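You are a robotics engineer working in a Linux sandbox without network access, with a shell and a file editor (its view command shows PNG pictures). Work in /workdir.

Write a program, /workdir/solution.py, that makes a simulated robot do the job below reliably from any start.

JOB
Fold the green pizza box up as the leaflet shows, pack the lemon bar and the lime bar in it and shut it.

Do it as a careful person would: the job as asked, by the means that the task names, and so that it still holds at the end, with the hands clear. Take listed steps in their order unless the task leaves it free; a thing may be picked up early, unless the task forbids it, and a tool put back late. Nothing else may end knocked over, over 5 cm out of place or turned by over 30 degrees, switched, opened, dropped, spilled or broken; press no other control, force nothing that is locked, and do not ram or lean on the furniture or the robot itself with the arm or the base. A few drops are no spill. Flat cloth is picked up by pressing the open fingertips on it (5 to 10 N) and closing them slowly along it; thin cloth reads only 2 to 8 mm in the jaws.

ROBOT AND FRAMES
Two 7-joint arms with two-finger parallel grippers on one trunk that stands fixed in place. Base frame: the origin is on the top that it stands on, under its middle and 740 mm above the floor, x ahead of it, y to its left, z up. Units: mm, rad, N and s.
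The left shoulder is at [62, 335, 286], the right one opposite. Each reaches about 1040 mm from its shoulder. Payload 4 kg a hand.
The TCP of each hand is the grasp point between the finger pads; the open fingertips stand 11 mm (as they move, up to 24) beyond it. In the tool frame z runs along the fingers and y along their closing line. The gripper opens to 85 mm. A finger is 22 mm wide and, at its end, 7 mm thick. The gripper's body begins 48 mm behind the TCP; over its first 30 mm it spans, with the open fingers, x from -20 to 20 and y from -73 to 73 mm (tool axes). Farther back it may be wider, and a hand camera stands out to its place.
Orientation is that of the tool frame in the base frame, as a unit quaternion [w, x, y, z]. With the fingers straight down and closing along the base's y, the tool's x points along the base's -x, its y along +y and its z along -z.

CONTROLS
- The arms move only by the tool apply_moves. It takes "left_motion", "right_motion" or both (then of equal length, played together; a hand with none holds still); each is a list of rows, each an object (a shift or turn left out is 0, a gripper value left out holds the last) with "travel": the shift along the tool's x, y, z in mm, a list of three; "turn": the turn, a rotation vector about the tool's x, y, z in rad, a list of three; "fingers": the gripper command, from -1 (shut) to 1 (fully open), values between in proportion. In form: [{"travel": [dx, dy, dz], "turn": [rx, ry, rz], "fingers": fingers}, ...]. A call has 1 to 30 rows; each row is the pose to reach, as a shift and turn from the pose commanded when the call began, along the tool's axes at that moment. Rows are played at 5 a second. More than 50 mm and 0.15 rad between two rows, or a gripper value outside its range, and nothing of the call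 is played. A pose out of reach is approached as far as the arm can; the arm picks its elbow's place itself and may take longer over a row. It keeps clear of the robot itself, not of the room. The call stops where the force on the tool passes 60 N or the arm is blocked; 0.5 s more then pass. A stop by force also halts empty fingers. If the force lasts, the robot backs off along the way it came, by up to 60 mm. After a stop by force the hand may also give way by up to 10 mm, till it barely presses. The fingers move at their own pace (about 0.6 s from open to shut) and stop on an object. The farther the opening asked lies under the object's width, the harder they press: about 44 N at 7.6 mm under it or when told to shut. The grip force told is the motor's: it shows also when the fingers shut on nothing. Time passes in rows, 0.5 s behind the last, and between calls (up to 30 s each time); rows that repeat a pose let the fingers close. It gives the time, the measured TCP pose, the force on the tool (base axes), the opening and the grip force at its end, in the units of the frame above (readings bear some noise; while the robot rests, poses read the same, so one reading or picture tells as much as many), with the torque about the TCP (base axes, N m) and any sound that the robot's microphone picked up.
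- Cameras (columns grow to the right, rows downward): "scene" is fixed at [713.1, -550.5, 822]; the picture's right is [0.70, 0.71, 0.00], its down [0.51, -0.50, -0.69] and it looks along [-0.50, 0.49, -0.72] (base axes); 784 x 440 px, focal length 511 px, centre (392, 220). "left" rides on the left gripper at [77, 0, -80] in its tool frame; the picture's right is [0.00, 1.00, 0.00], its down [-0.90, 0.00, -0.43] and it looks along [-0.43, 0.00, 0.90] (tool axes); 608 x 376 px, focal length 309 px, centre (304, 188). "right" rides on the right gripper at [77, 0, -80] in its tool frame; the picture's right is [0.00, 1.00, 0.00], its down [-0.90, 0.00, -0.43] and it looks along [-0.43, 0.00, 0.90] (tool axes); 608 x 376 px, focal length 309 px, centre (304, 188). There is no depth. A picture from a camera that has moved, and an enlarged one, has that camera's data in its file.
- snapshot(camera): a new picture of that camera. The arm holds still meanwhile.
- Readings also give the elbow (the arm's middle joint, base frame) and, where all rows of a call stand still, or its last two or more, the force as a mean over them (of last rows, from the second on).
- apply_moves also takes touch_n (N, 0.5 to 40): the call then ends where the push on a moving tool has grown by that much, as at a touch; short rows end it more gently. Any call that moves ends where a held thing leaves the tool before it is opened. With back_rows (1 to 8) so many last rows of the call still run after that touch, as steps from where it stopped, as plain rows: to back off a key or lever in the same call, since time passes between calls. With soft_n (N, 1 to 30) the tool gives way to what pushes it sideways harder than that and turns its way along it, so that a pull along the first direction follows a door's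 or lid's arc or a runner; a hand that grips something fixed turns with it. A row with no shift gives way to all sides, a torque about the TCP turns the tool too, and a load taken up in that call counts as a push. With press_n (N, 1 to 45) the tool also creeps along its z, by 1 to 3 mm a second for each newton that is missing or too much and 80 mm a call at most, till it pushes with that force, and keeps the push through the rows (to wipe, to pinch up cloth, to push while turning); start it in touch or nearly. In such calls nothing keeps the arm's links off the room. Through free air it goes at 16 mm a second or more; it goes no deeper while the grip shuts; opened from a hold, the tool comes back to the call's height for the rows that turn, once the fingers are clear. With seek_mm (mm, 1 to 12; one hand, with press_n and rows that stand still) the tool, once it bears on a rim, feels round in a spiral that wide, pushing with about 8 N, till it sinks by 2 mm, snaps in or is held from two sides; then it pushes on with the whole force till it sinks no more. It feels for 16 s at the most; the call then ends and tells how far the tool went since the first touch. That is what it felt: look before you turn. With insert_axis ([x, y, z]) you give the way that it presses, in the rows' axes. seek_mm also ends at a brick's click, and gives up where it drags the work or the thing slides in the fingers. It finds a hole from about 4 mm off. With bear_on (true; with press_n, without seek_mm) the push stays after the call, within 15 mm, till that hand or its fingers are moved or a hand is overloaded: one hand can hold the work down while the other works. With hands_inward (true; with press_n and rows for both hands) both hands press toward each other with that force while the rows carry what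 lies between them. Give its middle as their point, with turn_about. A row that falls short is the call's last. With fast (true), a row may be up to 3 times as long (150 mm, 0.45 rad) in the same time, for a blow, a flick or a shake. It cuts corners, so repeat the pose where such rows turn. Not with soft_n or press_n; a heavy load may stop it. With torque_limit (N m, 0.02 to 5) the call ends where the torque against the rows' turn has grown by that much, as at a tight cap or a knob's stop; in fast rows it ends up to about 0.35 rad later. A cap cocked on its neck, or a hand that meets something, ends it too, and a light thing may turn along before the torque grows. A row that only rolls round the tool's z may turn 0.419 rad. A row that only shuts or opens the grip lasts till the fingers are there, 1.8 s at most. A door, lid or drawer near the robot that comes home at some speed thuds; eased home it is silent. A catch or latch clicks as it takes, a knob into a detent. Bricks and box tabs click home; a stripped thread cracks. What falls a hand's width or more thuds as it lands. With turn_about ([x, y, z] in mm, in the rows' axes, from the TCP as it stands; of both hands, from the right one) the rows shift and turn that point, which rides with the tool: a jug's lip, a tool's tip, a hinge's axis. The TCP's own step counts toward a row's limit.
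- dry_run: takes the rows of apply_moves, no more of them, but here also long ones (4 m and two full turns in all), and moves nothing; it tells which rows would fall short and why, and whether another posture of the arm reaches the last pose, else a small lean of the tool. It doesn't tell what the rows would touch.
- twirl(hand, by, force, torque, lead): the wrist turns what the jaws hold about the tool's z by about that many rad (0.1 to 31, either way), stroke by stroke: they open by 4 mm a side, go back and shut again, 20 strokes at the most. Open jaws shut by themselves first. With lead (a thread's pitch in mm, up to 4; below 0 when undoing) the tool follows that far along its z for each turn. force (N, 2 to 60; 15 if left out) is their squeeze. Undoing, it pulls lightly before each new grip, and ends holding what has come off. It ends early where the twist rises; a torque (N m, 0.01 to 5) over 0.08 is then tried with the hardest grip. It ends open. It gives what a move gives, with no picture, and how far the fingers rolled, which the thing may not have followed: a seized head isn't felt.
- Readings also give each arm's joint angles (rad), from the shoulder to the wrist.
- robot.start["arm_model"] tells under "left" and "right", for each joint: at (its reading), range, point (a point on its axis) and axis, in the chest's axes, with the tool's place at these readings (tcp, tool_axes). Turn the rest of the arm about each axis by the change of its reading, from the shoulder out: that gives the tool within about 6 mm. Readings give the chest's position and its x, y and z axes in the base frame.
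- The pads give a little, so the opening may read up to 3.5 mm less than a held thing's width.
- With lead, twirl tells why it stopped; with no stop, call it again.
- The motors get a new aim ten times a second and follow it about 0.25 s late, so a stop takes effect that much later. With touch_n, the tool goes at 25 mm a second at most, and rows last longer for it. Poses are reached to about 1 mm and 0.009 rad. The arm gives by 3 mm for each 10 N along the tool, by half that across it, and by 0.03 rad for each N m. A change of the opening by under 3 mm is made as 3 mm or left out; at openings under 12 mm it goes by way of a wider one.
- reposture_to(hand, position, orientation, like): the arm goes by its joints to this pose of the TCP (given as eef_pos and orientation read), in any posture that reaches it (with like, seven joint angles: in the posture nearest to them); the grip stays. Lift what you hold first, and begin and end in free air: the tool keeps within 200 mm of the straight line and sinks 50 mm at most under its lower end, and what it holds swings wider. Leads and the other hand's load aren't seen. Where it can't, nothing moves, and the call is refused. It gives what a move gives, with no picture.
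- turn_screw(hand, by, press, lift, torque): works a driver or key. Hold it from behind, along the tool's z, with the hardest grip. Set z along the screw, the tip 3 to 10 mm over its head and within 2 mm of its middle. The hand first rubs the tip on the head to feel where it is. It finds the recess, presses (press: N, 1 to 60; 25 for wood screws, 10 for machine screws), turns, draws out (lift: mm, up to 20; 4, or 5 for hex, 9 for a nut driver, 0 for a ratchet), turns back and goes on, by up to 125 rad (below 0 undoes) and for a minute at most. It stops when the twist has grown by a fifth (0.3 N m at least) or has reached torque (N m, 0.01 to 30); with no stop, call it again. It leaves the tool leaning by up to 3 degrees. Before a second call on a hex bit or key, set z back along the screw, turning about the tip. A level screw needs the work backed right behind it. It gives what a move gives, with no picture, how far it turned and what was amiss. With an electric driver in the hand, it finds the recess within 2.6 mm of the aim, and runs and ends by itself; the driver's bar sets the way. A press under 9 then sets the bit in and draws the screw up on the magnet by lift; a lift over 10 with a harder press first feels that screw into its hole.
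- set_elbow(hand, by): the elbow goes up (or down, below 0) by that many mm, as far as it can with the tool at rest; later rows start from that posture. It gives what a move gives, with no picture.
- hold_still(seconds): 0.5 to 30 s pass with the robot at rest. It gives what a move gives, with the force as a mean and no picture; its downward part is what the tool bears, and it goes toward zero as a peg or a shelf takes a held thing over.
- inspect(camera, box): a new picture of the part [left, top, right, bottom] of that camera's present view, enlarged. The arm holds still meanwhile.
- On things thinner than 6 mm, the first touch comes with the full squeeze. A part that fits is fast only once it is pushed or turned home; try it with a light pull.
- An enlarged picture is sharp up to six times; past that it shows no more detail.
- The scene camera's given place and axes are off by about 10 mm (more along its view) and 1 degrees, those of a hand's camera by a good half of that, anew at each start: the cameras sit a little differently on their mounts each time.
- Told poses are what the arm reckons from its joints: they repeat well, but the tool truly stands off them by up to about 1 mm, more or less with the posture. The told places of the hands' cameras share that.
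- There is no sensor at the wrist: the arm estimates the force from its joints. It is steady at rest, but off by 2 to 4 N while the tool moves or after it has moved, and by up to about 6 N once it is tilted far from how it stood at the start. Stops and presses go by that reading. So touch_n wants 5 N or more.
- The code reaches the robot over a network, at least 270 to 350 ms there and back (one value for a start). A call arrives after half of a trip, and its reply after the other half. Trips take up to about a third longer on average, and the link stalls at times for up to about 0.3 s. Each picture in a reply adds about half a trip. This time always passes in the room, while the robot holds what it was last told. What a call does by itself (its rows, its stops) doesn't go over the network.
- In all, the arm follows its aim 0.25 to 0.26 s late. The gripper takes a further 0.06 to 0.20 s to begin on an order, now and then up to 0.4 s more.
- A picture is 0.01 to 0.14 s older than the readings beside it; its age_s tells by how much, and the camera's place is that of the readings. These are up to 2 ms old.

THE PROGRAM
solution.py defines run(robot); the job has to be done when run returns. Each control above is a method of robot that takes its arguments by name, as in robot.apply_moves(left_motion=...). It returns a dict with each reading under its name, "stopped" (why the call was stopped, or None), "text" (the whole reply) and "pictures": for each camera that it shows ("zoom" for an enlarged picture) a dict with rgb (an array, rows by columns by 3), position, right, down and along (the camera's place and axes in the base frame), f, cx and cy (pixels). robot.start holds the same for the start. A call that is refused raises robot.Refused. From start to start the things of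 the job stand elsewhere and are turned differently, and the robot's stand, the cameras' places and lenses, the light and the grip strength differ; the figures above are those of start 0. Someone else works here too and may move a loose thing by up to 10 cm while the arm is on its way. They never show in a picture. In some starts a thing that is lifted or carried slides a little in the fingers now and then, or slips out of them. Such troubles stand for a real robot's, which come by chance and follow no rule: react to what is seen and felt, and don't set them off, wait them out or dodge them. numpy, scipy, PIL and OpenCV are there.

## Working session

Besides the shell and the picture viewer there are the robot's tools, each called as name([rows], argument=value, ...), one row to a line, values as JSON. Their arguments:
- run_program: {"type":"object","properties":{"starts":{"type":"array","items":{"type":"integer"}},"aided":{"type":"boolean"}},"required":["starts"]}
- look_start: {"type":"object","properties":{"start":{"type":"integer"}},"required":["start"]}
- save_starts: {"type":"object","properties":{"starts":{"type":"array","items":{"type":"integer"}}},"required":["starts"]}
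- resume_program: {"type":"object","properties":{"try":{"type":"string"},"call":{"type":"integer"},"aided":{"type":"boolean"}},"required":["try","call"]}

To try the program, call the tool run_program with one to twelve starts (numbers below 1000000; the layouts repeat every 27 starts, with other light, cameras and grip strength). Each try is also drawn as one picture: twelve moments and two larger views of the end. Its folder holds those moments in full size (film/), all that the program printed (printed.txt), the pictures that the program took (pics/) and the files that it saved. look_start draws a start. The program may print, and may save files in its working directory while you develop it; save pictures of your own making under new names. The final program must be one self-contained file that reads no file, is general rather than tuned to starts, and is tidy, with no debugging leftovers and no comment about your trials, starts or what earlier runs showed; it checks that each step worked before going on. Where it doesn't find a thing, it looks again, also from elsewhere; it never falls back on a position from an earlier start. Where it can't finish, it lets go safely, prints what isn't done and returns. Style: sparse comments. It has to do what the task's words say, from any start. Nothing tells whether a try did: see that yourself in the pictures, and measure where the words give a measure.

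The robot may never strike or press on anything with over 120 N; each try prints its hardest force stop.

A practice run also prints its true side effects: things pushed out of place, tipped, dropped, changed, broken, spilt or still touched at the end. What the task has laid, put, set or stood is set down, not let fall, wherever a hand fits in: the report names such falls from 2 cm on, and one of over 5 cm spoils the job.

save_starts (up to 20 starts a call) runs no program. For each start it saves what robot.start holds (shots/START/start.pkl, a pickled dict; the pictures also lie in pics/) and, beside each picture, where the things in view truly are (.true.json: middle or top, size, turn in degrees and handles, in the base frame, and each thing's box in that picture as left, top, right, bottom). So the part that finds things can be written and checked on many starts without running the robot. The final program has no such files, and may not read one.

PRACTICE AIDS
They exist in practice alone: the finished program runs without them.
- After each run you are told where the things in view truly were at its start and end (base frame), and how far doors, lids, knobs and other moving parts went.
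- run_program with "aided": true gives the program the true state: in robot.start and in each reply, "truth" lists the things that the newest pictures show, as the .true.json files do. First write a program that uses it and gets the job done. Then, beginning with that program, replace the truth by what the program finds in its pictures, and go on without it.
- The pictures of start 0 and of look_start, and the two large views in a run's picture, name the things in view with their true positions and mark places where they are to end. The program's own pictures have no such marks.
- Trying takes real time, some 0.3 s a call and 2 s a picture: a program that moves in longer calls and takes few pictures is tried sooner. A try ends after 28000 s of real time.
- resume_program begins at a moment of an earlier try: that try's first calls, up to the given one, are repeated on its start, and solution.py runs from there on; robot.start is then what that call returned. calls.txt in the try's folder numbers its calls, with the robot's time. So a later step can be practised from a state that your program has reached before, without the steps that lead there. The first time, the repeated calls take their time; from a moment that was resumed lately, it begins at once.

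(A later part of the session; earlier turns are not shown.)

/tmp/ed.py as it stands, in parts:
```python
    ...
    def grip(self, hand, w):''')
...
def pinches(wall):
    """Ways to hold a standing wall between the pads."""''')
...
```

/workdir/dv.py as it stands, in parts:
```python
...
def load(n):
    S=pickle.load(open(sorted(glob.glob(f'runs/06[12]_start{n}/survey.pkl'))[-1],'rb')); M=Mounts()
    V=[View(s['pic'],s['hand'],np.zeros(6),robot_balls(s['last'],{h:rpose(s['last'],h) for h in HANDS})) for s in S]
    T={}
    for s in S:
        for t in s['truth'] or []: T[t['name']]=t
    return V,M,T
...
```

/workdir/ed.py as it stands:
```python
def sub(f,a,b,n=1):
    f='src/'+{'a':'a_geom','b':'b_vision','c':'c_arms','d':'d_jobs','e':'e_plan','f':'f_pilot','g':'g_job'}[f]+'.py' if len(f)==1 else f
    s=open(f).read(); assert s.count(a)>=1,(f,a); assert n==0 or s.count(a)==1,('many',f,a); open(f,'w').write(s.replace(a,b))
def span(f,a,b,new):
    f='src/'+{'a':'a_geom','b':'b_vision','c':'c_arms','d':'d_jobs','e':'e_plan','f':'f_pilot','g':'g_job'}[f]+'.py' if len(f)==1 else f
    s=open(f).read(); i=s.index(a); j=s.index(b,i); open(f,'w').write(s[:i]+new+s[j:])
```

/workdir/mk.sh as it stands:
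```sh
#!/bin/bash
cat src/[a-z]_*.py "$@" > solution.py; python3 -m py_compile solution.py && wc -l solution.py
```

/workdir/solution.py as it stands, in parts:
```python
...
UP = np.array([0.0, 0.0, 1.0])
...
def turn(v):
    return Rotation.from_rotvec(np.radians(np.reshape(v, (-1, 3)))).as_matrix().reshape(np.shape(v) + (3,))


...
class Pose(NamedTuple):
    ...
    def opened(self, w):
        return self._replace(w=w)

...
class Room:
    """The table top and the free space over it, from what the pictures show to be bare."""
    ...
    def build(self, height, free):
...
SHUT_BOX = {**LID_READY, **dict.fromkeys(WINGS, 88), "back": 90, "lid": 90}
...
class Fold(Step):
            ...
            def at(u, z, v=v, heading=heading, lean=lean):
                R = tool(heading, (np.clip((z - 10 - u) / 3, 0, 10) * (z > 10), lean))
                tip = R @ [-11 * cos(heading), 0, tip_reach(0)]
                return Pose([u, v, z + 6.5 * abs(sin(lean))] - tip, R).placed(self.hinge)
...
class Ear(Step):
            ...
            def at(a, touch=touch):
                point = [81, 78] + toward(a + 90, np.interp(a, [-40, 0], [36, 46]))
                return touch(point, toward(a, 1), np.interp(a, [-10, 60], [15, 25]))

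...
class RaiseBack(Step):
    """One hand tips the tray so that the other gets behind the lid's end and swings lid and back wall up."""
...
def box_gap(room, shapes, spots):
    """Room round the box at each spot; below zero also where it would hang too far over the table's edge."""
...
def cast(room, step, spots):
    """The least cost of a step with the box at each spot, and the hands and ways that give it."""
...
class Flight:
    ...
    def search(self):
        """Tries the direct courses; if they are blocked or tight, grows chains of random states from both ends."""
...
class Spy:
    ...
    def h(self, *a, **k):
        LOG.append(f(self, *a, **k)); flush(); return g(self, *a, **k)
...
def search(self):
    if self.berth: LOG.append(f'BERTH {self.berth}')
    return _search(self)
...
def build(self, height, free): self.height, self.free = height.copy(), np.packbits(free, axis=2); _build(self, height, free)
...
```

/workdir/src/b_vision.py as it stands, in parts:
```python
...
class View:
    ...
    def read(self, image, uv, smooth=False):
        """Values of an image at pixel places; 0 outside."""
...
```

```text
truly, at the start (base frame, mm): green pizza box middle [149.0, -112.0, 2.0], turned -168.0 degrees; lemon bar middle [288.0, 205.0, 10.0], turned -160.0 degrees; green pizza box inside top [150.0, -113.0, 3.0], turned -168.0 degrees; lime bar middle [45.0, 204.0, 10.0], turned -53.0 degrees; green pizza box left side middle [249.0, -91.0, 2.0], turned to -0.0 degrees (shut 90.0, open 0.0); green pizza box left front ear middle [228.0, 14.0, 2.0], turned to -0.0 degrees (shut 90.0, open 0.0); green pizza box left back ear middle [271.0, -195.0, 2.0], turned to 0.0 degrees (shut 90.0, open 0.0); green pizza box front wall middle [128.0, -6.0, 2.0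], turned to -0.0 degrees (shut 90.0, open 0.0); green pizza box wall top middle [122.0, 22.0, 2.0], turned to -0.0 degrees (shut 90.0, open 0.0); green pizza box back wall middle [171.0, -217.0, 2.0], turned to -0.0 degrees (shut 90.0, open 0.0); green pizza box inner wall middle [116.0, 50.0, 2.0], turned to 0.0 degrees (shut 90.0, open 0.0); green pizza box left lid wing middle [282.0, -301.0, 2.0], turned to 0.0 degrees (shut 90.0, open 0.0); green lolly mould middle [590.0, 784.0, 39.0], turned 0.0 degrees
truly, at the end (base frame, mm): green pizza box inside top [312.0, 5.0, 3.0], turned 166.0 degrees; green pizza box lid middle [312.0, 2.0, 50.0], turned to 91.2 degrees (shut 90.0, open 0.0); green pizza box back wall middle [294.0, -73.0, 27.0], turned to 90.5 degrees (shut 90.0, open 0.0); green pizza box left lid wing middle [383.0, -12.0, 31.0], turned to 88.1 degrees (shut 90.0, open 0.0); green pizza box left side middle [387.0, -11.0, 27.0], turned to 91.0 degrees (shut 90.0, open 0.0); green pizza box right lid wing middle [242.0, 22.0, 31.0], turned to 88.1 degrees (shut 90.0, open 0.0); green pizza box wall top middle [331.0, 83.0, 53.0], turned to 79.9 degrees (shut 90.0, open 0.0); green pizza box right side middle [239.0, 24.0, 27.0], turned to 90.7 degrees (shut 90.0, open 0.0); green pizza box lid flap middle [329.0, 72.0, 28.0], turned to 100.2 degrees (shut 90.0, open 0.0); green pizza box inner wall middle [330.0, 79.0, 29.0], turned to 99.2 degrees (shut 90.0, open 0.0); green pizza box front wall middle [332.0, 86.0, 27.0], turned to 89.5 degrees (shut 90.0, open 0.0)
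truly, parts that move: green pizza box left side turns from 90 (shut) to 0 (open) degrees: -0 at the start, -0.1 to 158.5 on the way, 91 at the end; green pizza box left front ear turns from 90 (shut) to 0 (open) degrees: -0 at the start, -70.7 to 158.8 on the way, 89.6 at the end; green pizza box left back ear turns from 90 (shut) to 0 (open) degrees: 0 at the start, -70.7 to 156.1 on the way, 90 at the end; green pizza box front wall turns from 90 (shut) to 0 (open) degrees: -0 at the start, -0.1 to 90.3 on the way, 89.5 at the end; green pizza box wall top turns from 90 (shut) to 0 (open) degrees: -0 at the start, -0 to 80.8 on the way, 79.9 at the end; green pizza box back wall turns from 90 (shut) to 0 (open) degrees: -0 at the start, -3.8 to 90.5 on the way, 90.5 at the end; green pizza box inner wall turns from 90 (shut) to 0 (open) degrees: 0 at the start, 0 to 112.1 on the way, 99.2 at the end; green pizza box left lid wing turns from 90 (shut) to 0 (open) degrees: 0 at the start, -0.1 to 106.6 on the way, 88.1 at the end
The box is folded, holds both bars and is shut.

start 1178: the program ran to its end; ended at 957 s after 493 calls; force stops 0; side effects: none; picture: runs/114_start1178/film.png
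truly, at the start (base frame, mm): green pizza box middle [187.0, 111.0, 2.0], turned -3.0 degrees; lemon bar middle [45.0, -147.0, 10.0], turned 51.0 degrees; green pizza box inside top [188.0, 112.0, 3.0], turned -3.0 degrees; lime bar middle [212.0, -126.0, 10.0], turned 83.0 degrees; leaflet middle [428.0, 165.0, 133.0], turned -89.0 degrees; loaf tin middle [445.0, -230.0, 35.0], turned -84.0 degrees; green pizza box right side middle [290.0, 106.0, 2.0], turned to -0.0 degrees (shut 90.0, open 0.0); green pizza box right back ear middle [295.0, 212.0, 2.0], turned to 0.0 degrees (shut 90.0, open 0.0); green pizza box right front ear middle [284.0, -2.0, 2.0], turned to -0.0 degrees (shut 90.0, open 0.0); green pizza box right lid wing middle [289.0, 318.0, 2.0], turned to 0.0 degrees (shut 90.0, open 0.0); green pizza box back wall middle [193.0, 218.0, 2.0], turned to -0.0 degrees (shut 90.0, open 0.0); green pizza box lid middle [198.0, 320.0, 2.0], turned to 0.0 degrees (shut 90.0, open 0.0); green pizza box front wall middle [182.0, 3.0, 2.0], turned to -0.0 degrees (shut 90.0, open 0.0); green pizza box wall top middle [181.0, -25.0, 2.0], turned to -0.0 degrees (shut 90.0, open 0.0); green pizza box inner wall middle [179.0, -54.0, 2.0], turned to 0.0 degrees (shut 90.0, open 0.0); green pizza box left side middle [85.0, 116.0, 2.0], turned to -0.0 degrees (shut 90.0, open 0.0)
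truly, at the end (base frame, mm): green pizza box inside top [199.0, -117.0, 3.0], turned -1.0 degrees; green pizza box back wall middle [200.0, -37.0, 27.0], turned to 90.5 degrees (shut 90.0, open 0.0); green pizza box lid middle [199.0, -114.0, 50.0], turned to 91.1 degrees (shut 90.0, open 0.0); green pizza box right lid wing middle [272.0, -118.0, 31.0], turned to 88.0 degrees (shut 90.0, open 0.0); green pizza box right side middle [276.0, -120.0, 27.0], turned to 90.0 degrees (shut 90.0, open 0.0); green pizza box left lid wing middle [127.0, -116.0, 31.0], turned to 87.9 degrees (shut 90.0, open 0.0); leaflet middle [428.0, 165.0, 133.0], turned -89.0 degrees; green pizza box left side middle [123.0, -117.0, 27.0], turned to 89.7 degrees (shut 90.0, open 0.0); green pizza box wall top middle [198.0, -197.0, 53.0], turned to 79.6 degrees (shut 90.0, open 0.0); green pizza box lid flap middle [198.0, -186.0, 28.0], turned to 100.8 degrees (shut 90.0, open 0.0); green pizza box inner wall middle [198.0, -193.0, 29.0], turned to 99.5 degrees (shut 90.0, open 0.0); green pizza box front wall middle [198.0, -200.0, 27.0], turned to 89.5 degrees (shut 90.0, open 0.0); loaf tin middle [445.0, -230.0, 35.0], turned -84.0 degrees
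truly, parts that move: green pizza box right side turns from 90 (shut) to 0 (open) degrees: -0 at the start, -0.1 to 158.9 on the way, 90 at the end; green pizza box right back ear turns from 90 (shut) to 0 (open) degrees: 0 at the start, -72 to 163.6 on the way, 93.7 at the end; green pizza box right front ear turns from 90 (shut) to 0 (open) degrees: -0 at the start, -72 to 160.8 on the way, 89.6 at the end; green pizza box right lid wing turns from 90 (shut) to 0 (open) degrees: 0 at the start, 0 to 102.6 on the way, 88 at the end; green pizza box back wall turns from 90 (shut) to 0 (open) degrees: -0 at the start, -2.8 to 90.5 on the way, 90.5 at the end; green pizza box lid turns from 90 (shut) to 0 (open) degrees: 0 at the start, -0.7 to 91.1 on the way, 91.1 at the end; green pizza box front wall turns from 90 (shut) to 0 (open) degrees: -0 at the start, -0.2 to 90.3 on the way, 89.5 at the end; green pizza box wall top turns from 90 (shut) to 0 (open) degrees: -0 at the start, -0.1 to 81.1 on the way, 79.6 at the end
The box is folded, holds both bars and is shut.

start 1169: the program ran to its end; ended at 801 s after 426 calls; force stops 0; side effects: none; picture: runs/114_start1169/film.png
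truly, at the start (base frame, mm): green pizza box middle [216.0, -129.0, 2.0], turned -177.0 degrees; lemon bar middle [168.0, 221.0, 10.0], turned 142.0 degrees; green pizza box inside top [216.0, -131.0, 3.0], turned -177.0 degrees; lime bar middle [8.0, 149.0, 10.0], turned -79.0 degrees; green pizza box left back ear middle [323.0, -231.0, 2.0], turned to 0.0 degrees (shut 90.0, open 0.0); green pizza box left front ear middle [313.0, -17.0, 2.0], turned to -0.0 degrees (shut 90.0, open 0.0); green pizza box left lid wing middle [317.0, -337.0, 2.0], turned to 0.0 degrees (shut 90.0, open 0.0); green pizza box left side middle [318.0, -124.0, 2.0], turned to -0.0 degrees (shut 90.0, open 0.0); green pizza box inner wall middle [208.0, 36.0, 2.0], turned to 0.0 degrees (shut 90.0, open 0.0); green pizza box wall top middle [210.0, 7.0, 2.0], turned to -0.0 degrees (shut 90.0, open 0.0); green pizza box front wall middle [211.0, -22.0, 2.0], turned to -0.0 degrees (shut 90.0, open 0.0); green pizza box back wall middle [221.0, -236.0, 2.0], turned to -0.0 degrees (shut 90.0, open 0.0); green pizza box lid middle [226.0, -338.0, 2.0], turned to 0.0 degrees (shut 90.0, open 0.0); green pizza box lid flap middle [230.0, -435.0, 2.0], turned to 0.0 degrees (shut 90.0, open 0.0)
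truly, at the end (base frame, mm): green pizza box middle [231.0, 49.0, 2.0], turned 180.0 degrees; green pizza box inside top [231.0, 47.0, 3.0], turned 180.0 degrees; green pizza box lid middle [231.0, 44.0, 51.0], turned to 91.0 degrees (shut 90.0, open 0.0); green pizza box left lid wing middle [304.0, 47.0, 31.0], turned to 88.0 degrees (shut 90.0, open 0.0); green pizza box wall top middle [232.0, 127.0, 53.0], turned to 79.4 degrees (shut 90.0, open 0.0); green pizza box left side middle [308.0, 48.0, 27.0], turned to 89.9 degrees (shut 90.0, open 0.0); green pizza box lid flap middle [232.0, 117.0, 28.0], turned to 99.7 degrees (shut 90.0, open 0.0); green pizza box inner wall middle [232.0, 124.0, 29.0], turned to 99.7 degrees (shut 90.0, open 0.0); green pizza box front wall middle [232.0, 131.0, 27.0], turned to 89.5 degrees (shut 90.0, open 0.0); green pizza box back wall middle [231.0, -33.0, 27.0], turned to 90.5 degrees (shut 90.0, open 0.0); green pizza box right lid wing middle [159.0, 47.0, 31.0], turned to 88.0 degrees (shut 90.0, open 0.0); green pizza box right side middle [155.0, 49.0, 27.0], turned to 90.0 degrees (shut 90.0, open 0.0)
truly, parts that move: green pizza box left back ear turns from 90 (shut) to 0 (open) degrees: 0 at the start, -68.4 to 155.2 on the way, 90 at the end; green pizza box left front ear turns from 90 (shut) to 0 (open) degrees: -0 at the start, -68.5 to 159.3 on the way, 89.6 at the end; green pizza box left lid wing turns from 90 (shut) to 0 (open) degrees: 0 at the start, -0.1 to 102 on the way, 88 at the end; green pizza box left side turns from 90 (shut) to 0 (open) degrees: -0 at the start, -0 to 157.8 on the way, 89.9 at the end; green pizza box inner wall turns from 90 (shut) to 0 (open) degrees: 0 at the start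, 0 to 113.3 on the way, 99.7 at the end; green pizza box wall top turns from 90 (shut) to 0 (open) degrees: -0 at the start, -0.1 to 81.3 on the way, 79.4 at the end; green pizza box front wall turns from 90 (shut) to 0 (open) degrees: -0 at the start, -0.1 to 90.3 on the way, 89.5 at the end; green pizza box back wall turns from 90 (shut) to 0 (open) degrees: -0 at the start, -3.1 to 90.5 on the way, 90.5 at the end
The box is folded, holds both bars and is shut.
```

```bash
cd /workdir && python3 - <<'E'
import glob,re
for d in sorted(glob.glob('runs/114_*')):
    L=open(d+'/log.txt').read()
    i=L.find('DO RaiseBack'); i=i if i>=0 else L.find('DO LEEWAY RaiseBack')
    blk=L[i:L.find('SEE RaiseBack')+90]
    print(d[9:], int(d.split('start')[1])%27, 'tries',len(re.findall(r'DO (?:LEEWAY )?RaiseBack',L)), re.findall(r'arc r=(\S+)',blk)[-1:], 'lid',re.findall(r'lid=(\d+)',blk),'back',re.findall(r'back=(\d+)',blk), '| retries', [m for m in re.findall(r'DO (?:LEEWAY )?(\w+ ?\S*) try[1-9]',L)], '| trouble', [t[:60] for t in re.findall(r'TROUBLE (.*)',L)], 'carry',L.count('CARRY'))
E
cat tr.sh; cat chk.py | head -40
```

```text
start1161 0 tries 1 ['202.6'] lid ['6', '8', '11', '13', '11', '9', '0'] back ['89', '40', '40', '40'] | retries ['Fold w+'] | trouble [] carry 2
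start1163 2 tries 1 ['202.0'] lid ['6', '8', '11', '14', '11', '8', '0'] back ['88', '90', '40', '40', '40'] | retries [] | trouble [] carry 3
start1164 3 tries 1 ['202.3'] lid ['6', '8', '11', '14', '11', '9', '0'] back ['88', '89', '40', '40', '40'] | retries [] | trouble [] carry 4
start1165 4 tries 1 ['202.8'] lid ['5', '8', '11', '14', '10', '9', '0'] back ['88', '40', '40', '40'] | retries ['Fold w+'] | trouble [] carry 4
start1167 6 tries 1 ['203.3'] lid ['6', '7', '10', '13', '10', '9', '0'] back ['88', '40', '40', '40'] | retries [] | trouble [] carry 2
start1169 8 tries 1 ['202.0'] lid ['6', '8', '11', '13', '11', '9', '0'] back ['89', '90', '40', '40', '40'] | retries [] | trouble ['stopped in row 11 (right hand): the held thing left the tool'] carry 3
start1172 11 tries 1 ['202.2'] lid ['6', '8', '11', '14', '10', '9', '0'] back ['89', '40', '40', '40'] | retries ['PressLid'] | trouble [] carry 3
start1176 15 tries 1 ['202.0'] lid ['6', '8', '11', '13', '11', '8', '0'] back ['40', '41', '41'] | retries [] | trouble [] carry 2
start1178 17 tries 1 ['202.3'] lid ['6', '7', '11', '14', '11', '9', '0'] back ['40', '40', '40'] | retries [] | trouble [] carry 4
start1179 18 tries 4 [] lid ['0'] back ['0', '0'] | retries ['RaiseBack', 'RaiseBack', 'RaiseBack'] | trouble ['a pose was out of reach @play<must<go<perform<do', 'a pose was out of reach @play<must<go<perform<do', 'a pose was out of reach @play<must<go<perform<do'] carry 3
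start1184 23 tries 1 ['202.8'] lid ['5', '8', '11', '14', '10', '9'] back ['89', '38', '38', '38'] | retries [] | trouble [] carry 2
start1185 24 tries 2 ['202.0'] lid ['5', '8', '11', '14', '10', '9', '0'] back ['88', '89', '39', '39'] | retries [] | trouble [] carry 4
#!/bin/bash
# tr.sh RUNPREFIX : troubles
for d in runs/$1*; do echo "== ${d#runs/} mend $(grep -c MEND $d/log.txt) dry $(grep -c '#dry' $d/log.txt) retry: $(grep -E '^DO .*try[1-9]' $d/log.txt | awk '{print $2 $3}' | tr '\n' ' ')"; grep -oE "^TROUBLE.*|^BERTH.*|LEEWAY [A-Za-z]*|MOVED [^)]*\)|^Traceback|^[A-Za-z]*Error.*" $d/log.txt | cut -c1-${2:-130} | uniq -c | head -12; done
import sys, glob, cv2, numpy as np, re
pre = sys.argv[1]
tiles = []
for d in sorted(glob.glob(f'runs/{pre}*')):
    fs = sorted(glob.glob(d + '/pics/*_left.png') + glob.glob(d + '/pics/*_right.png'), key=lambda f: int(re.search(r'/(\d+)_[a-z]+\.png', f).group(1)))[-26:]
    sc = []
    for f in fs:
        im = cv2.imread(f); h = cv2.cvtColor(im, cv2.COLOR_BGR2HSV).astype(int)
        ye = ((h[..., 0] > 15) & (h[..., 0] < 30) & (h[..., 1] > 130) & (h[..., 2] > 110)).sum()
        li = ((h[..., 0] > 32) & (h[..., 0] < 47) & (h[..., 1] > 120) & (h[..., 2] > 80)).sum()
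        sc.append(min(ye, li))
    ok = [i for i, s in enumerate(sc) if s > 0.35 * max(sc)]
    i = ok[-1] if len(sys.argv) > 2 else int(np.argmax(sc))
    im = cv2.resize(cv2.imread(fs[i]), (426, 263))
    cv2.putText(im, d.split('start')[1] + ' ' + fs[i].split('/')[-1][:-4] + f' ({i - len(fs)})', (4, 18), 0, 0.6, (0, 0, 255), 2)
    tiles.append(im)
while len(tiles) % 3: tiles.append(np.zeros_like(tiles[0]))
cv2.imwrite('v/chk.png', np.vstack([np.hstack(tiles[i:i + 3]) for i in range(0, len(tiles), 3)]))
```

```bash
cd /workdir && awk '/DO RaiseBack/{p=1} p{print} /SEE RaiseBack.*back=(3|4)/{if(p)exit}' runs/114_start1179/log.txt | cut -c1-260 | grep -v '^  ~' | head -80; echo; grep -n "DO RaiseBack\|SEE RaiseBack" runs/114_start1185/log.txt | cut -c1-200; echo; awk '/DO PressLid/{p=1} p{print}' runs/114_start1172/log.txt | cut -c1-200 | head -40
```

```text
DO RaiseBack try0 box(166 -22 -12) left:(22 319 50) h90 l(16 12) right:(0 -78 43) h0 l(10 0)
  #363 737s apply |l*21 p(255 286 144) w0/28 F(2 -1 2) |r*21 p(150 -98 144) w30/0 F(0 3 -2) 
  SEE  err([ 0.3 -0.5  0. ]) 
  #367 741s apply |l F(2 -1 2) |r*5 p(150 -99 42) w30/0 F(1 -2 0) 
  #368 743s apply |l F(2 -1 2) |r*3 p(150 -99 43) w10/38 F(2 -2 2) 
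  #369 745s apply |l*4 p(252 285 51) w0/28 F(0 -1 2) |r F(1 -2 1) 
  #370 746s apply |l F(0 -1 2) |r*3 p(149 -103 43) w10/38 F(0 -1 4) right hand out of reach, approached as far as the arm can: row 3 (row 3: joint 4 at its end (1 is at the shoulder); short by 4.0 mm and 0.07 rad) T: box(165 -23 -12)
TROUBLE a pose was out of reach @play<must<go<perform<do
  #371 749s apply |l F(0 -1 2) |r*3 p(149 -102 43) w30/0 F(2 -1 0)  T: inner=99 lid=0
  #372 750s apply |l*3 p(253 286 144) w0/28 F(0 -1 2) |r*3 p(149 -102 144) w30/0 F(0 1 -1) 
STANDBACK False set()
  #374 756s apply |l*22 p(248 14 331) w0/28 F(1 1 2) |r*22 p(22 32 330) w0/28 F(1 -3 0) 
SEE RaiseBack back=0 err([-0.3 -1.4  0.3]) 
DO RaiseBack try1 box(165 -24 -12) left:(22 319 50) h-90 l(16 12) right:(0 -78 43) h-180 l(10 0)
  #378 764s apply |l*20 p(252 284 144) w0/28 F(2 -2 1) |r*20 p(148 -102 144) w30/0 F(-2 0 0) 
  SEE  err([-0.8 -0.5  0.1]) 
  #382 767s apply |l F(2 -1 1) |r*5 p(148 -100 42) w30/0 F(1 0 1) 
  #383 769s apply |l F(2 -2 1) |r*3 p(148 -100 43) w10/38 F(0 0 1)  T: inner=100
  #384 771s apply |l*4 p(253 284 50) w0/28 F(2 -1 2) |r F(0 0 1) 
  #385 773s apply |l F(2 -1 2) |r*3 p(148 -103 43) w10/38 F(3 -1 0) right hand out of reach, approached as far as the arm can: row 3 (row 3: joint 4 at its end (1 is at the shoulder); short by 3.0 mm and 0.07 rad)
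TROUBLE a pose was out of reach @play<must<go<perform<do
  #386 775s apply |l F(2 -1 2) |r*3 p(148 -103 43) w30/0 F(0 -2 0)  T: inner=99 lid=0 box(165 -25 -12)
  #387 776s apply |l*3 p(252 285 144) w0/28 F(1 -1 1) |r*3 p(148 -103 144) w30/0 F(0 0 -1) 
STANDBACK False set()
  #389 781s apply |l*17 p(248 14 330) w0/28 F(1 1 1) |r*17 p(24 32 331) w0/28 F(1 -4 2) 
SEE RaiseBack back=0 err([-0.3 -0.6  0.2]) 
DRAG left (0 -78 43) h0 l(0 0) (165 -26 -12)->(195 -22 0) n7
  #393 787s apply |l*9 p(224 126 400) w30/0 F(1 -2 1) |r*9 p(150 -91 143) w0/29 F(2 1 -1) 
  #395 794s apply |l F(0 -1 1) |r*26 p(360 -118 329) w0/28 F(0 0 -1) 
  #397 797s apply |l*12 p(147 -102 144) w30/0 F(-1 0 1) |r F(0 -1 -1) 
  SEE  err([-1.5  0.   0.3]) 
  #400 801s apply |l*5 p(148 -101 43) w30/0 F(0 0 2) |r F(0 -1 -1) 
  #401 802s apply |l*3 p(148 -101 43) w9/38 F(1 -1 1) |r F(0 -1 -1)  T: inner=100
  #402 805s apply |l*7 p(196 -100 44) w9/38 F(-1 0 1) |r F(0 -1 -1)  T: box(197 -22 0)
  #403 806s apply |l*3 p(196 -100 44) w30/0 F(-1 -1 1) |r F(0 -1 -1)  T: inner=99 box(196 -22 0)
  #404 808s apply |l*3 p(196 -99 145) w30/0 F(0 0 1) |r F(0 0 -1) 
  SEE  err([-0.6 -0.3  0.2]) 
DRAG left (0 -78 43) h0 l(0 0) (195 -22 0)->(195 -66 0) n5
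  #408 815s apply |l*18 p(196 -101 143) w30/0 F(0 0 2) |r*18 p(410 -82 330) w0/28 F(1 -2 1) 
  SEE  err([-0.4  0.3  0.3]) 
  #411 818s apply |l*5 p(196 -99 43) w30/0 F(1 -1 2) |r F(1 -2 1) 
  #412 820s apply |l*3 p(196 -99 43) w10/38 F(1 -1 2) |r F(1 -2 1)  T: inner=100 box(196 -21 0)
  #413 822s apply |l*5 p(194 -143 44) w10/38 F(0 1 0) |r F(1 -2 1)  T: box(194 -65 0)
  #414 824s apply |l*3 p(195 -143 44) w30/0 F(0 0 0) |r F(1 -2 1)  T: inner=100 box(195 -65 0)
  #415 825s apply |l*3 p(195 -144 145) w30/0 F(0 0 1) |r F(1 -2 1) 
  SEE  err([-1.5 -0.1  0.2]) 
DRAG left (0 -78 43) h0 l(0 0) (194 -65 0)->(195 -66 0) n3
  #419 830s apply |l*5 p(194 -143 143) w30/0 F(1 0 1) |r*5 p(400 -186 330) w0/29 F(0 0 -2) 
  SEE  err([-1.4  0.7  0.2]) 
  #422 833s apply |l*5 p(194 -143 43) w30/0 F(1 0 1) |r F(0 1 -2) 
  #423 835s apply |l*3 p(194 -143 42) w9/38 F(1 0 1) |r F(0 1 -2)  T: inner=100
  #424 836s apply |l*3 p(195 -145 44) w9/38 F(0 1 1) |r F(0 1 -2)  T: box(196 -67 0)
  #425 838s apply |l*3 p(195 -145 44) w30/0 F(0 1 1) |r F(0 1 -2)  T: inner=100 box(196 -68 0)
  #426 840s apply |l*3 p(195 -144 144) w30/0 F(0 1 1) |r F(0 1 -2) 
  SEE  err([-1.6  1.6  0.2]) 
DO RaiseBack try2 box(194 -66 0) left:(22 319 50) h90 l(16 12) right:(42 -78 43) h0 l(0 0)
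  #430 848s apply |l*28 p(228 243 253) w0/29 F(1 -1 2) |r F(0 1 -2) 
  #432 850s apply |l*4 p(217 253 144) w0/28 F(2 0 1) |r F(0 1 -2) 
  #434 854s apply |l F(2 -1 1) |r*15 p(236 -145 145) w30/0 F(0 -2 0) 
  SEE  err([-0.6  0.3  0.1]) 
  #438 858s apply |l F(2 -1 1) |r*5 p(238 -145 42) w30/0 F(-1 -1 1) 
  #439 860s apply |l F(2 -1 1) |r*3 p(238 -145 42) w10/38 F(-1 0 2)  T: inner=100 box(196 -66 0)
  #440 861s apply |l*4 p(218 251 50) w0/28 F(1 -1 2) |r F(-2 0 1) 
  #441 863s apply |l F(1 -1 2) |r*3 p(238 -149 43) w10/38 F(0 2 2) right hand out of reach, approached as far as the arm can: row 3 (row 3: joint 4 at its end (1 is at the shoulder); short by 3.0 mm and 0.07 rad) T: box(197 -67 0)
TROUBLE a pose was out of reach @play<must<go<perform<do
  #442 865s apply |l F(1 -1 2) |r*3 p(238 -149 43) w30/0 F(0 2 1)  T: inner=99 box(196 -69 0)
  #443 866s apply |l*3 p(218 252 144) w0/28 F(2 -1 2) |r*3 p(238 -149 145) w30/0 F(2 -2 0) 
STANDBACK False set()
  #445 870s apply |l*13 p(158 171 330) w0/28 F(0 -2 0) |r*13 p(246 -14 329) w0/28 F(-1 -1 -1) 
SEE RaiseBack back=-0 err([ 1.3  0.3 -0. ]) 
DO RaiseBack try3 box(197 -69 0) left:(22 319 50) h-90 l(16 12) right:(42 -78 43) h0 l(10 0)
  #449 878s apply |l*19 p(219 250 144) w0/29 F(1 -1 2) |r*19 p(240 -146 144) w30/0 F(0 0 1) 
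  #450 880s set_e |l F(1 0 1) |r F(0 0 1) left hand out of reach, approached as far as the arm can: row 1
  MEND left 180->70
  #452 884s apply |l*16 p(400 486 330) w0/28 F(0 0 1) |r*16 p(400 -486 329) w0/30 F(-2 -1 0) 
  #453 892s repos |l F(1 -1 3) |r F(-2 -1 -1) 
  #455 896s apply |l*16 p(220 251 144) w0/28 F(2 0 2) |r*16 p(240 -147 144) w30/0 F(0 0 1) 
  SEE  err([-0.2  0.6 -0.2]) 
  #459 900s apply |l F(2 0 2) |r*5 p(237 -147 42) w30/0 F(0 1 2) 
  #460 902s apply |l F(2 0 2) |r*3 p(238 -146 43) w10/37 F(1 2 3)  T: box(196 -68 0)

344:DO RaiseBack try0 box(263 66 179) right:(-21 319 51) h90 l(-8 12) left:(0 -78 43) h180 l(0 0)
348:DO RaiseBack try0 box(263 66 179) right:(-21 319 51) h90 l(-8 12) left:(0 -78 43) h180 l(0 0)
372:SEE RaiseBack back=39 err([-1.5  0.4  0.3]) back:-50

DO PressLid try0 box(231 72 178) left:(0 -23 143) h0 l(0 0)
  #422 798s apply |l*8 p(267 216 144) w0/20 F(-1 -1 2) |r F(1 1 0) 
  #424 801s apply |l F(0 -1 2) |r*13 p(410 -83 329) w0/22 F(0 -2 -2) 
  #426 804s apply |l*8 p(230 67 198) w0/20 F(0 0 -2) |r F(0 -1 -2) 
  ~ (232 71 178) sh0.75 d1.6 
  SEE  err([ 0.7  0.4 -0.3]) 
  #430 812s apply |l*20 p(234 112 73) w0/20 F(0 -1 0) |r F(0 -1 -2)  T: back=90 lid=92
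  #431 818s hold_ |l F(0 0 0) |r F(0 -1 -2) 
  #432 819s apply |l*2 p(235 112 85) w0/20 F(-1 0 -2) |r F(0 -1 -2) 
  #433 820s apply |l*2 p(234 112 143) w0/20 F(1 -2 -1) |r F(0 -1 -2) 
STANDBACK False set()
  #435 823s apply |l*8 p(355 49 330) w0/20 F(-1 -1 -1) |r*8 p(259 -160 144) w0/23 F(2 0 0) 
  #437 826s apply |l F(-1 -1 -1) |r*12 p(101 34 329) w0/22 F(1 1 -1) 
  #439 829s apply |l*8 p(310 60 240) w0/20 F(0 -2 -1) |r F(1 1 -1) 
  ~ (231 72 178) sh0.74 d1.8 lid=85±1
SEE PressLid lid=85 err([-0.5  1.4 -0.2]) lid:-7
DO PressLid try1 box(231 72 178) right:(0 -23 143) h0 l(0 0)
  #443 834s apply |l*7 p(458 46 330) w0/20 F(-1 0 -1) |r*7 p(230 69 197) w0/23 F(0 0 -1) 
  #444 836s set_e |l F(0 0 -1) |r F(0 0 -1) right hand out of reach, approached as far as the arm can: row 1
  MEND right 94->9
  ~ (231 72 178) sh0.62 d1.6 
  SEE  err([-0.5  0.9 -0.3]) 
  #448 844s apply |l F(-1 0 -1) |r*20 p(233 112 74) w0/22 F(1 0 -3) 
  #449 850s hold_ |l F(-1 0 -1) |r F(1 0 -3) 
  #450 851s apply |l F(-1 0 -1) |r*3 p(234 113 87) w0/22 F(1 0 -2) 
  #451 852s apply |l F(-1 0 -1) |r*2 p(234 112 144) w0/22 F(1 -2 -2) 
STANDBACK False set()
  #453 855s apply |l*7 p(309 60 240) w0/21 F(1 -1 1) |r*7 p(100 33 240) w0/22 F(-1 -1 0) 
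  ~ (230 70 178) sh0.71 d1.5 lid=91±1
SEE PressLid lid=91 err([-0.9 -0.7 -0.2]) 
END real 1296s
```

```bash
cd /workdir && cat src/e_plan.py; grep -n "def arm_shape" -A48 src/a_geom.py; grep -n "def cramped" -A10 src/*.py | cut -c1-160
```

```text
# ---------------------------------------------------------------- where the box has to lie, and which hand does what

def strain(margin, easy):
    return np.where(margin < 0, np.inf, 1.5 * np.clip(1 - margin / easy, 0, 1) ** 2)


def body(hand, p, R, w):
    """Balls of the hand and its arm, their radii, the slack of the joints and the roll of the last."""
    shape = hand_balls(w)
    elbow, wrist, roll, slack = arm_shape(hand, p, R)
    arm, radii = arm_balls(hand, elbow, wrist)
    balls = np.concatenate([p[..., None, :] + shape[:, :3] @ R.swapaxes(-1, -2), arm], -2)
    return balls, np.r_[shape[:, 3], radii], slack, roll


def box_gap(room, shapes, spots):
    """Room round the box at each spot; below zero also where it would hang too far over the table's edge."""
    points = np.unique(np.round(np.vstack([box_points(shape, 30, filled=False) for shape in shapes])), axis=0)
    gap = room.support(spots) - 60
    for flat in (True, False):
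        chosen, at = points[(points[:, 2] < 4) == flat], np.flatnonzero(gap > -20)
        if len(chosen):
            gap[at] = np.minimum(gap[at], room.gap(place_all(chosen, spots[at]), flat).min(1, initial=99) - 5)
    return gap


def placed_all(way, spots):
    p, R = np.array([q.p for q in way.poses]), np.array([q.R for q in way.poses])
    return place_all(p, spots), yaw(spots[:, 2])[:, None] @ R


def way_cost(room, hand, way, spots):
    p, R = placed_all(way, spots)
    _, _, roll, slack = arm_shape(hand, p, R)
    slack = np.where(np.ptp(roll, axis=1) < 180, slack.min(1), -1)
    cost = way.cost + room.shunned[hand, id(way.at)] + strain(slack, 35)
    if way.footing:
        cost += strain(room.support(place_all(np.array(way.footing, float), spots)).min(1) - 14, 20)
    at = np.flatnonzero(cost < np.inf)
    balls, radii, _, _ = body(hand, p[at], R[at], max(q.w for q in way.poses))
    cost[at] += strain((room.gap(balls) - radii).min((1, 2)) - 4, 25)
    return cost


def arms_gap(roles, spots):
    """Room between the two arms, down to the barrels of the hands."""
    balls, radii = [], np.r_[[57] * 8, 45, 45]
    for (hand, way), k in zip(roles.items(), in_step(*roles.values())):
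        p, R = placed_all(way, spots)
        barrel = np.stack([p - 215 * R[..., 2], p - 120 * R[..., 2]], -2)
        arm = arm_balls(hand, *arm_shape(hand, p, R)[:2])[0]
        balls.append(np.concatenate([arm, barrel], -2)[:, k].astype(np.float32))
    return ball_gap(balls[0], radii, balls[1], radii).min(1)


def in_step(a, b):
    k = np.arange(max(len(a.poses), len(b.poses)))
    return np.minimum(k, len(a.poses) - 1), np.minimum(k, len(b.poses) - 1)


def pairings(step):
    """(cost, index, index) of the ways in which the two hands keep clear of each other."""
    if not hasattr(step, "pairs"):
        balls = [[balls_of(way.poses) for way in part] for part in step.parts]
        step.pairs = []
        for (i, a), (j, b) in itertools.product(*map(enumerate, step.parts)):
            if abs(a.line - b.line) < 120:
                k, m = in_step(a, b)
                gap = ball_gap(balls[0][i][0][k], balls[0][i][1], balls[1][j][0][m], balls[1][j][1]).min()
                if gap > 2:
                    step.pairs.append((float(strain(gap, 16)) + ((a.line - b.line) / 80) ** 2, i, j))
        step.pairs.sort(key=lambda pair: pair[0] + step.parts[0][pair[1]].cost + step.parts[1][pair[2]].cost)
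    return step.pairs


def cast(room, step, spots):
    """The least cost of a step with the box at each spot, and the hands and ways that give it."""
    total, roles = strain(box_gap(room, step.shapes, spots), 15), [None] * len(spots)
    at = np.flatnonzero(total < np.inf)
    best, chosen, options = np.full(len(at), np.inf), np.zeros(len(at), int), []
    cost_of = functools.cache(lambda hand, part, i: way_cost(room, hand, step.parts[part][i], spots[at]))
    pairs = pairings(step) if len(step.parts) > 1 else [(0, i, None) for i in range(len(step.parts[0]))]
    for (cost, i, j), hand in itertools.product(pairs if len(at) else [], HANDS):
        own, option = cost_of(hand, 0, i) + cost, {hand: step.parts[0][i]}
        if j is not None and (own < best).any():
            option[OTHER[hand]] = step.parts[1][j]
            own += cost_of(OTHER[hand], 1, j)
            near = np.flatnonzero(own < best)
            if len(near):
                own[near] += 2.5 * strain(arms_gap(option, spots[at[near]]), 55)
        if len(option) == len(step.parts):
            chosen[own < best], best = len(options), np.minimum(own, best)
            options.append(option)
    total[at] += best
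    for s, k in zip(at[best < np.inf], chosen[best < np.inf]):
        roles[s] = options[k]
    return total, roles


def bar_gap(points, spot):
    local = unplace(points, spot)
    return norm(np.maximum(abs(local) - BAR * [0.5, 0.5, 1], 0))


def moved(a, b):
    return norm(a[..., :2] - b[..., :2]) + 2 * abs(wrap(a[..., 2] - b[..., 2], 180))


def drag_courses(room, angles, start, end):
    """(cost, spots) of the best few clear courses for the box, straight or by way of a third spot."""
    chance, n = np.random.default_rng(1), int(moved(start, end) / 24) + 2
    vias = start + chance.random((80, 3)) * (end - start) + chance.normal(0, [20, 20, 8], (80, 3))
    vias = np.r_[[(start + end) / 2], vias]
    courses = np.r_[np.linspace(start, vias, n), np.linspace(vias, end, n)[1:]].swapaxes(0, 1)
    gaps = box_gap(room, [angles], courses.reshape(-1, 3)).reshape(len(vias), -1)
    costs = (moved(start, vias) + moved(vias, end)) / 140 + 2 * strain(gaps.clip(0), 15).mean(1)
    clear = gaps.min(1) > np.minimum(0, gaps[:, 0] - 1)
    return sorted(zip(costs[clear], courses[clear]), key=first)[:4]


def shift_cost(a, b):
    d = a[..., None, :] - b
    return 3 + norm(d[..., :2]) / 120 + abs(wrap(d[..., 2])) / 30


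class Plan:
    """The cost of every step at every station of a grid, and of all that is left from there on."""

    def __init__(self, room, spot, order):
        grid = np.mgrid[60:361:15, -330:331:22, -60:61:12].reshape(3, -1).T + UP * 180 * round(spot[2] / 180)
        grid = grid[box_gap(room, [SHUT_BOX], grid) > 0]
        casts, self.leeway = {}, {}
        for step in itertools.chain(*order):
            for self.leeway[step] in LEEWAYS:
                casts[step] = cast(room.eased(self.leeway[step]), step, grid)
                if np.isfinite(casts[step][0]).sum() >= 5:
                    break
        useful = np.min([cost for cost, _ in casts.values()], 0) < np.inf
        self.room, self.order, self.stations, self.ruled_out = room, order, grid[useful], []
        self.own = {step: cost[useful] for step, (cost, _) in casts.items()}
        self.roles = {step: list(itertools.compress(roles, useful)) for step, (_, roles) in casts.items()}

    def reckon(self, bars):
        """Bars that lie in a step's way add to its cost, for they have to be put aside."""
        self.known, self.cost = {}, {}
        for step, own in self.own.items():
            at = np.flatnonzero(own < np.inf)
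            self.cost[step] = own.copy()
            self.cost[step][at] += self.hindrance(step, self.stations[at], bars)

    def hindrance(self, step, spots, bars):
        points = place_all(box_points(step.shapes[0], 40, filled=False), spots)
        failures = sum(6.0 * (norm(spots - spot) < 45) for failed, spot in self.ruled_out if failed is step)
        return failures + sum(0.6 * (bar_gap(points, bar).min(1) < 25) for bar in bars)

    def pending(self, left):
        return next(([step for step in stage if step in left] for stage in self.order if left.intersection(stage)), [])

    def ahead(self, left):
        """Cost of the steps that are left, for each station where the next of them may be done."""
        if not left:
            return np.zeros(len(self.stations))
        if left not in self.known:
            costs = [self.cost[step] + self.onward(left - {step}, self.stations) for step in self.pending(left)]
            self.known[left] = np.min(costs, 0)
        return self.known[left]

    def onward(self, left, spots):
        """The same with the box at any spot, from where it may be shifted first."""
        if not left:
            return np.zeros(len(spots))
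        ahead = self.ahead(left)
        good = np.argsort(ahead)[:250]
        nearest = cKDTree(self.stations / [15, 22, 12]).query(spots / [15, 22, 12], distance_upper_bound=0.9)[1]
        shifted = (shift_cost(spots, self.stations[good]) + ahead[good]).min(1, initial=np.inf)
        return np.minimum(np.r_[ahead, np.inf][nearest], shifted)

    def choices(self, left, spot, bars, movable):
        """(cost, step, station or None for here, roles) for what to do next, the best first."""
        found, here = [], spot[None]
        for step in self.pending(left):
            cost, roles = cast(self.room.eased(self.leeway[step]), step, here)
            cost = cost + self.hindrance(step, here, bars) + np.minimum(self.onward(left - {step}, here), 1e3)
            found.append((cost[0], step, None, roles[0]))
            if movable:
                cost = self.cost[step] + shift_cost(spot, self.stations)
                cost += np.minimum(self.onward(left - {step}, self.stations), 1e3)
                found += [(cost[k], step, self.stations[k], self.roles[step][k]) for k in np.argsort(cost)[:60]]
        return sorted((choice for choice in found if choice[0] < np.inf), key=first)
181:def arm_shape(hand, p, R):
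182-    """Elbow and wrist with the elbow up, the roll of the last joint, and the slack to the arm's limits."""
183-    wrist = p - WRIST * R[..., 2]
184-    d = wrist - shoulder(hand)
185-    far, out, bearing = norm(d), norm(d[..., :2]), angle_of(d[..., 0], d[..., 1])
186-    bend = np.clip((UPPER_ARM ** 2 + far ** 2 - FOREARM ** 2) / (2 * UPPER_ARM * far), -1, 1)
187-    rise = angle_of(out, d[..., 2]) + np.degrees(np.arccos(bend))
188-    elbow = shoulder(hand) + UPPER_ARM * np.stack([cos(rise) * cos(bearing), cos(rise) * sin(bearing), sin(rise)], -1)
189-    nod = np.degrees(np.arccos(np.clip(((wrist - elbow) * R[..., 2]).sum(-1) / FOREARM, -1, 1)))
190-    roll = wrap(stance(R)[0] - bearing)
191-    # The robot keeps its knuckles off the columns as if the jaws were always open.
192-    knuckles = np.minimum(*(column_gap(p + R @ [0, y, -63]) for y in (-52, 52))) - 23
193-    margins = far - 245, 725 - far, out - 90, 2 * (112 - nod), 168 - abs(roll), 2 * (168 - abs(bearing)), 3 * knuckles
194-    return elbow, wrist, roll, np.minimum.reduce(margins)
195-
196-
197-def cramped(hand, p, R):
198-    """Whether the upper arm is upright or tipped back; on the way there the arm may twist into another posture."""
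199-    elbow, wrist = (point[..., :2] - shoulder(hand)[:2] for point in arm_shape(hand, p, R)[:2])
200-    return (elbow * wrist).sum(-1) < 40 * norm(wrist)
201-
202-
203-def arm_balls(hand, elbow, wrist):
204-    top = shoulder(hand)
205-    centres = [top + (elbow - top) * k for k in (0.37, 0.58, 0.79, 1.0)]
206-    centres += [elbow + (wrist - elbow) * k for k in (0.25, 0.5, 0.75, 1.0)]
207-    return np.stack(centres, -2), np.full(8, 55.0)
208-
209-
210-def joints_for(hand, pose):
211-    elbow, wrist, roll, _ = arm_shape(hand, pose.p, pose.R)
212-    d = wrist - shoulder(hand)
213-    bearing = angle_of(d[0], d[1])
214-    out = np.array([cos(bearing), sin(bearing), 0])
215-    upper, lower, last = (angle_of(v[2], v @ out) % 360 for v in (elbow - shoulder(hand), wrist - elbow, pose.R[:, 2]))
216-    return np.radians([-SIDE[hand] * bearing, wrap(upper), 0, lower - wrap(upper), 0, last - lower, -SIDE[hand] * roll])
217-
218-
219-def ball_gap(a, ra, b, rb):
220-    return (norm(a[..., :, None, :] - b[..., None, :, :]) - ra[:, None] - rb).min((-1, -2))
221-
222-
223-def column_gap(P):
224-    x, y, z = P[..., 0], abs(P[..., 1]), P[..., 2]
225-    return np.hypot(np.hypot(x - 60, y - 330), np.maximum(z - 286, 0)) - np.interp(z, [200, 250], [52, 63])
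226-
227-
228-def trunk_gap(P):
229-    """Distance from points to the mast and the arms' columns."""
src/a_geom.py:197:def cramped(hand, p, R):
src/a_geom.py-198-    """Whether the upper arm is upright or tipped back; on the way there the arm may twist into another posture."""
src/a_geom.py-199-    elbow, wrist = (point[..., :2] - shoulder(hand)[:2] for point in arm_shape(hand, p, R)[:2])
src/a_geom.py-200-    return (elbow * wrist).sum(-1) < 40 * norm(wrist)
src/a_geom.py-201-
src/a_geom.py-202-
src/a_geom.py-203-def arm_balls(hand, elbow, wrist):
src/a_geom.py-204-    top = shoulder(hand)
src/a_geom.py-205-    centres = [top + (elbow - top) * k for k in (0.37, 0.58, 0.79, 1.0)]
src/a_geom.py-206-    centres += [elbow + (wrist - elbow) * k for k in (0.25, 0.5, 0.75, 1.0)]
src/a_geom.py-207-    return np.stack(centres, -2), np.full(8, 55.0)
```

```bash
cd /workdir && mkdir -p src_bak8 && cp src/*.py src_bak8/ && cat > e56.py <<'E'
from ed import sub
sub('d', '''        self.parts = [ways, pinches("front")]

''', '''        grips = [way._replace(poses=[way.poses[0], self.tipped(way.at, 9), way.at]) for way in pinches("front")]
        self.parts = [ways, grips]

    @staticmethod
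    def tipped(grip, a):
        foot, R = np.array([0, -83, 0]), turn([a, 0, 0])
        return Pose(foot + R @ (grip.p - foot), R @ grip.R, 2)

''')
sub('d', '''        at, grip, foot = hand.at, holder.at.opened(2), np.array([0, -83, 0])
        tipped = lambda a: Pose(foot + turn([a, 0, 0]) @ (grip.p - foot), turn([a, 0, 0]) @ grip.R, 2)
''', '''        at, tipped = hand.at, functools.partial(self.tipped, holder.at)
''')
E
python3 e56.py && ./mk.sh && cat > t69.py <<'E'
import glob, pickle, sys, numpy as np
from multiprocessing import Pool
from solution import *
def one(d):
    st = pickle.load(open(d + '/room.pkl', 'rb'))
    st = st.get('room', st)
    room = Room.__new__(Room); room.table = st['table']; room.build(st['height'], np.unpackbits(st['free'], axis=2).astype(bool))
    L = open(d + '/log.txt').read(); m = re.search(r'DO (?:LEEWAY )?RaiseBack try0 box\((\S+) (\S+) (\S+)\)', L)
    spot = np.array(m.groups(), float)
    grid = np.mgrid[60:361:15, -330:331:22, -60:61:12].reshape(3, -1).T + UP * 180 * round(spot[2] / 180)
    grid = grid[box_gap(room, [SHUT_BOX], grid) > 0]
    o = f"{int(d.split('start')[1]) % 27:2d} {d[5:]} {spot}"
    for new in (0, 1):
        s = RaiseBack()
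        if not new: s.parts[1] = pinches('front')
        c, _ = cast(room, s, grid); h, r = cast(room, s, spot[None])
        o += f" | n={np.isfinite(c).sum()} min={c.min():.1f} here={h[0]:.1f}"
    return o
best = {}
for d in sorted(glob.glob('runs/1[01]*')):
    try:
        if 'RaiseBack try0' in open(d + '/log.txt').read() and glob.glob(d + '/room.pkl'): best[int(d.split('start')[1]) % 27] = d
    except OSError: pass
with Pool(4) as p: print('\n'.join(p.map(one, [best[k] for k in sorted(best)])))
E
time python3 t69.py 2>&1 | tail -30
```

```text
2262 solution.py
multiprocessing.pool.RemoteTraceback: 
"""
Traceback (most recent call last):
  File "/workdir/t69.py", line 7, in one
    room = Room.__new__(Room); room.table = st['table']; room.build(st['height'], np.unpackbits(st['free'], axis=2).astype(bool))
                                                                                                ~~^^^^^^^^
KeyError: 'free'
"""

The above exception was the direct cause of the following exception:

Traceback (most recent call last):
  File "/workdir/t69.py", line 24, in <module>
    with Pool(4) as p: print('\n'.join(p.map(one, [best[k] for k in sorted(best)])))
                                       ~~~~~^^^^^^^^^^^^^^^^^^^^^^^^^^^^^^^^^^^^^^
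KeyError: 'free'
real	0m36.753s
user	1m7.839s
sys	0m1.680s
```

```bash
cd /workdir && grep -n "room.pkl" t_aid.py | cut -c1-400; python3 - <<'E'
import pickle,glob
for d in ['runs/114_start1179','runs/107_start1152']:
    st=pickle.load(open(d+'/room.pkl','rb')); print(type(st), {k:(getattr(v,'shape',None),getattr(v,'dtype',None)) for k,v in st.items()})
E
grep -n "def build" -A22 src/b_vision.py | cut -c1-150; ls -d runs/10[0-7]* | sed 's/_.*//' | uniq -c
```

```text
82:    pickle.dump(dict(height=self.room.height, free=self.room.free, table=self.room.table, spot=self.spot, bars=self.bars), open('room.pkl', 'wb')); LOG.append(f'ROOM box({I(self.spot)}) ' + ' '.join(f'{k}({I(v)})' for k, v in self.bars.items()) + f' table({I(self.room.table.ravel())})')
<class 'dict'> {'height': ((130, 220), dtype('int64')), 'free': ((130, 220, 5), dtype('uint8')), 'table': ((2, 2), dtype('float64')), 'spot': ((3,), dtype('float64')), 'bars': (None, None)}
<class 'dict'> {'height': ((130, 220), dtype('int64')), 'free': ((130, 220, 5), dtype('uint8')), 'table': ((2, 2), dtype('float64')), 'spot': ((3,), dtype('float64')), 'bars': (None, None)}
396:    def build(self, height, free):
397-        cells, levels = ground_cells(0, self.CELL), np.arange(0, 800, self.CELL)
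398-        self.shunned, self.leeway = collections.Counter(), 0
399-        wall = (height == self.TOP) & (cells[..., 0] > self.table[1, 0])
400-        solid = levels < np.where(wall, levels[-1], self.filled_out(height.copy(), cells))[..., None]
401-        # A rim may stand out over table that is seen bare.
402-        beside = ndimage.maximum_filter(height.clip(0, 130) * (self.support(cells) > 20), 9)
403-        solid[..., :free.shape[2]] |= ~free & (levels[:free.shape[2]] < beside[..., None])
404-        self.field = (ndimage.distance_transform_edt(~solid).astype(np.float32) - 0.5) * self.CELL
405-        self.flat = self.field[:, :, :1].copy()
406-        for k, z in enumerate(levels):
407-            self.field[:, :, k] = np.minimum(self.field[:, :, k], trunk_gap(cells + z * UP))
408-
409-    @staticmethod
410-    def table_edges(wood, cells, known):
411-        """Lowest and highest x and y of the table: where the wood first ends beyond the things that lie on it."""
412-        edges = np.zeros((2, 2))
413-        for axis, (lo, hi) in enumerate([(-420, 420), (-60, 240)]):
414-            places, across = np.moveaxis(cells, axis, 0)[:, 0, axis], np.moveaxis(cells, axis, 0)[0, :, 1 - axis]
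415-            profile = np.ma.median(np.moveaxis(wood, axis, 0)[:, (across > lo) & (across < hi)], 1)
416-            profile = np.interp(places, places[~np.ma.getmaskarray(profile)], profile.compressed().clip(max=0.95), 0, 0)
417-            for end, sign in enumerate((-1, 1)):
418-                out, level = sign * places[::sign], profile[::sign]
     12 runs/103
      1 runs/104
     12 runs/105
     12 runs/106
     12 runs/107
```

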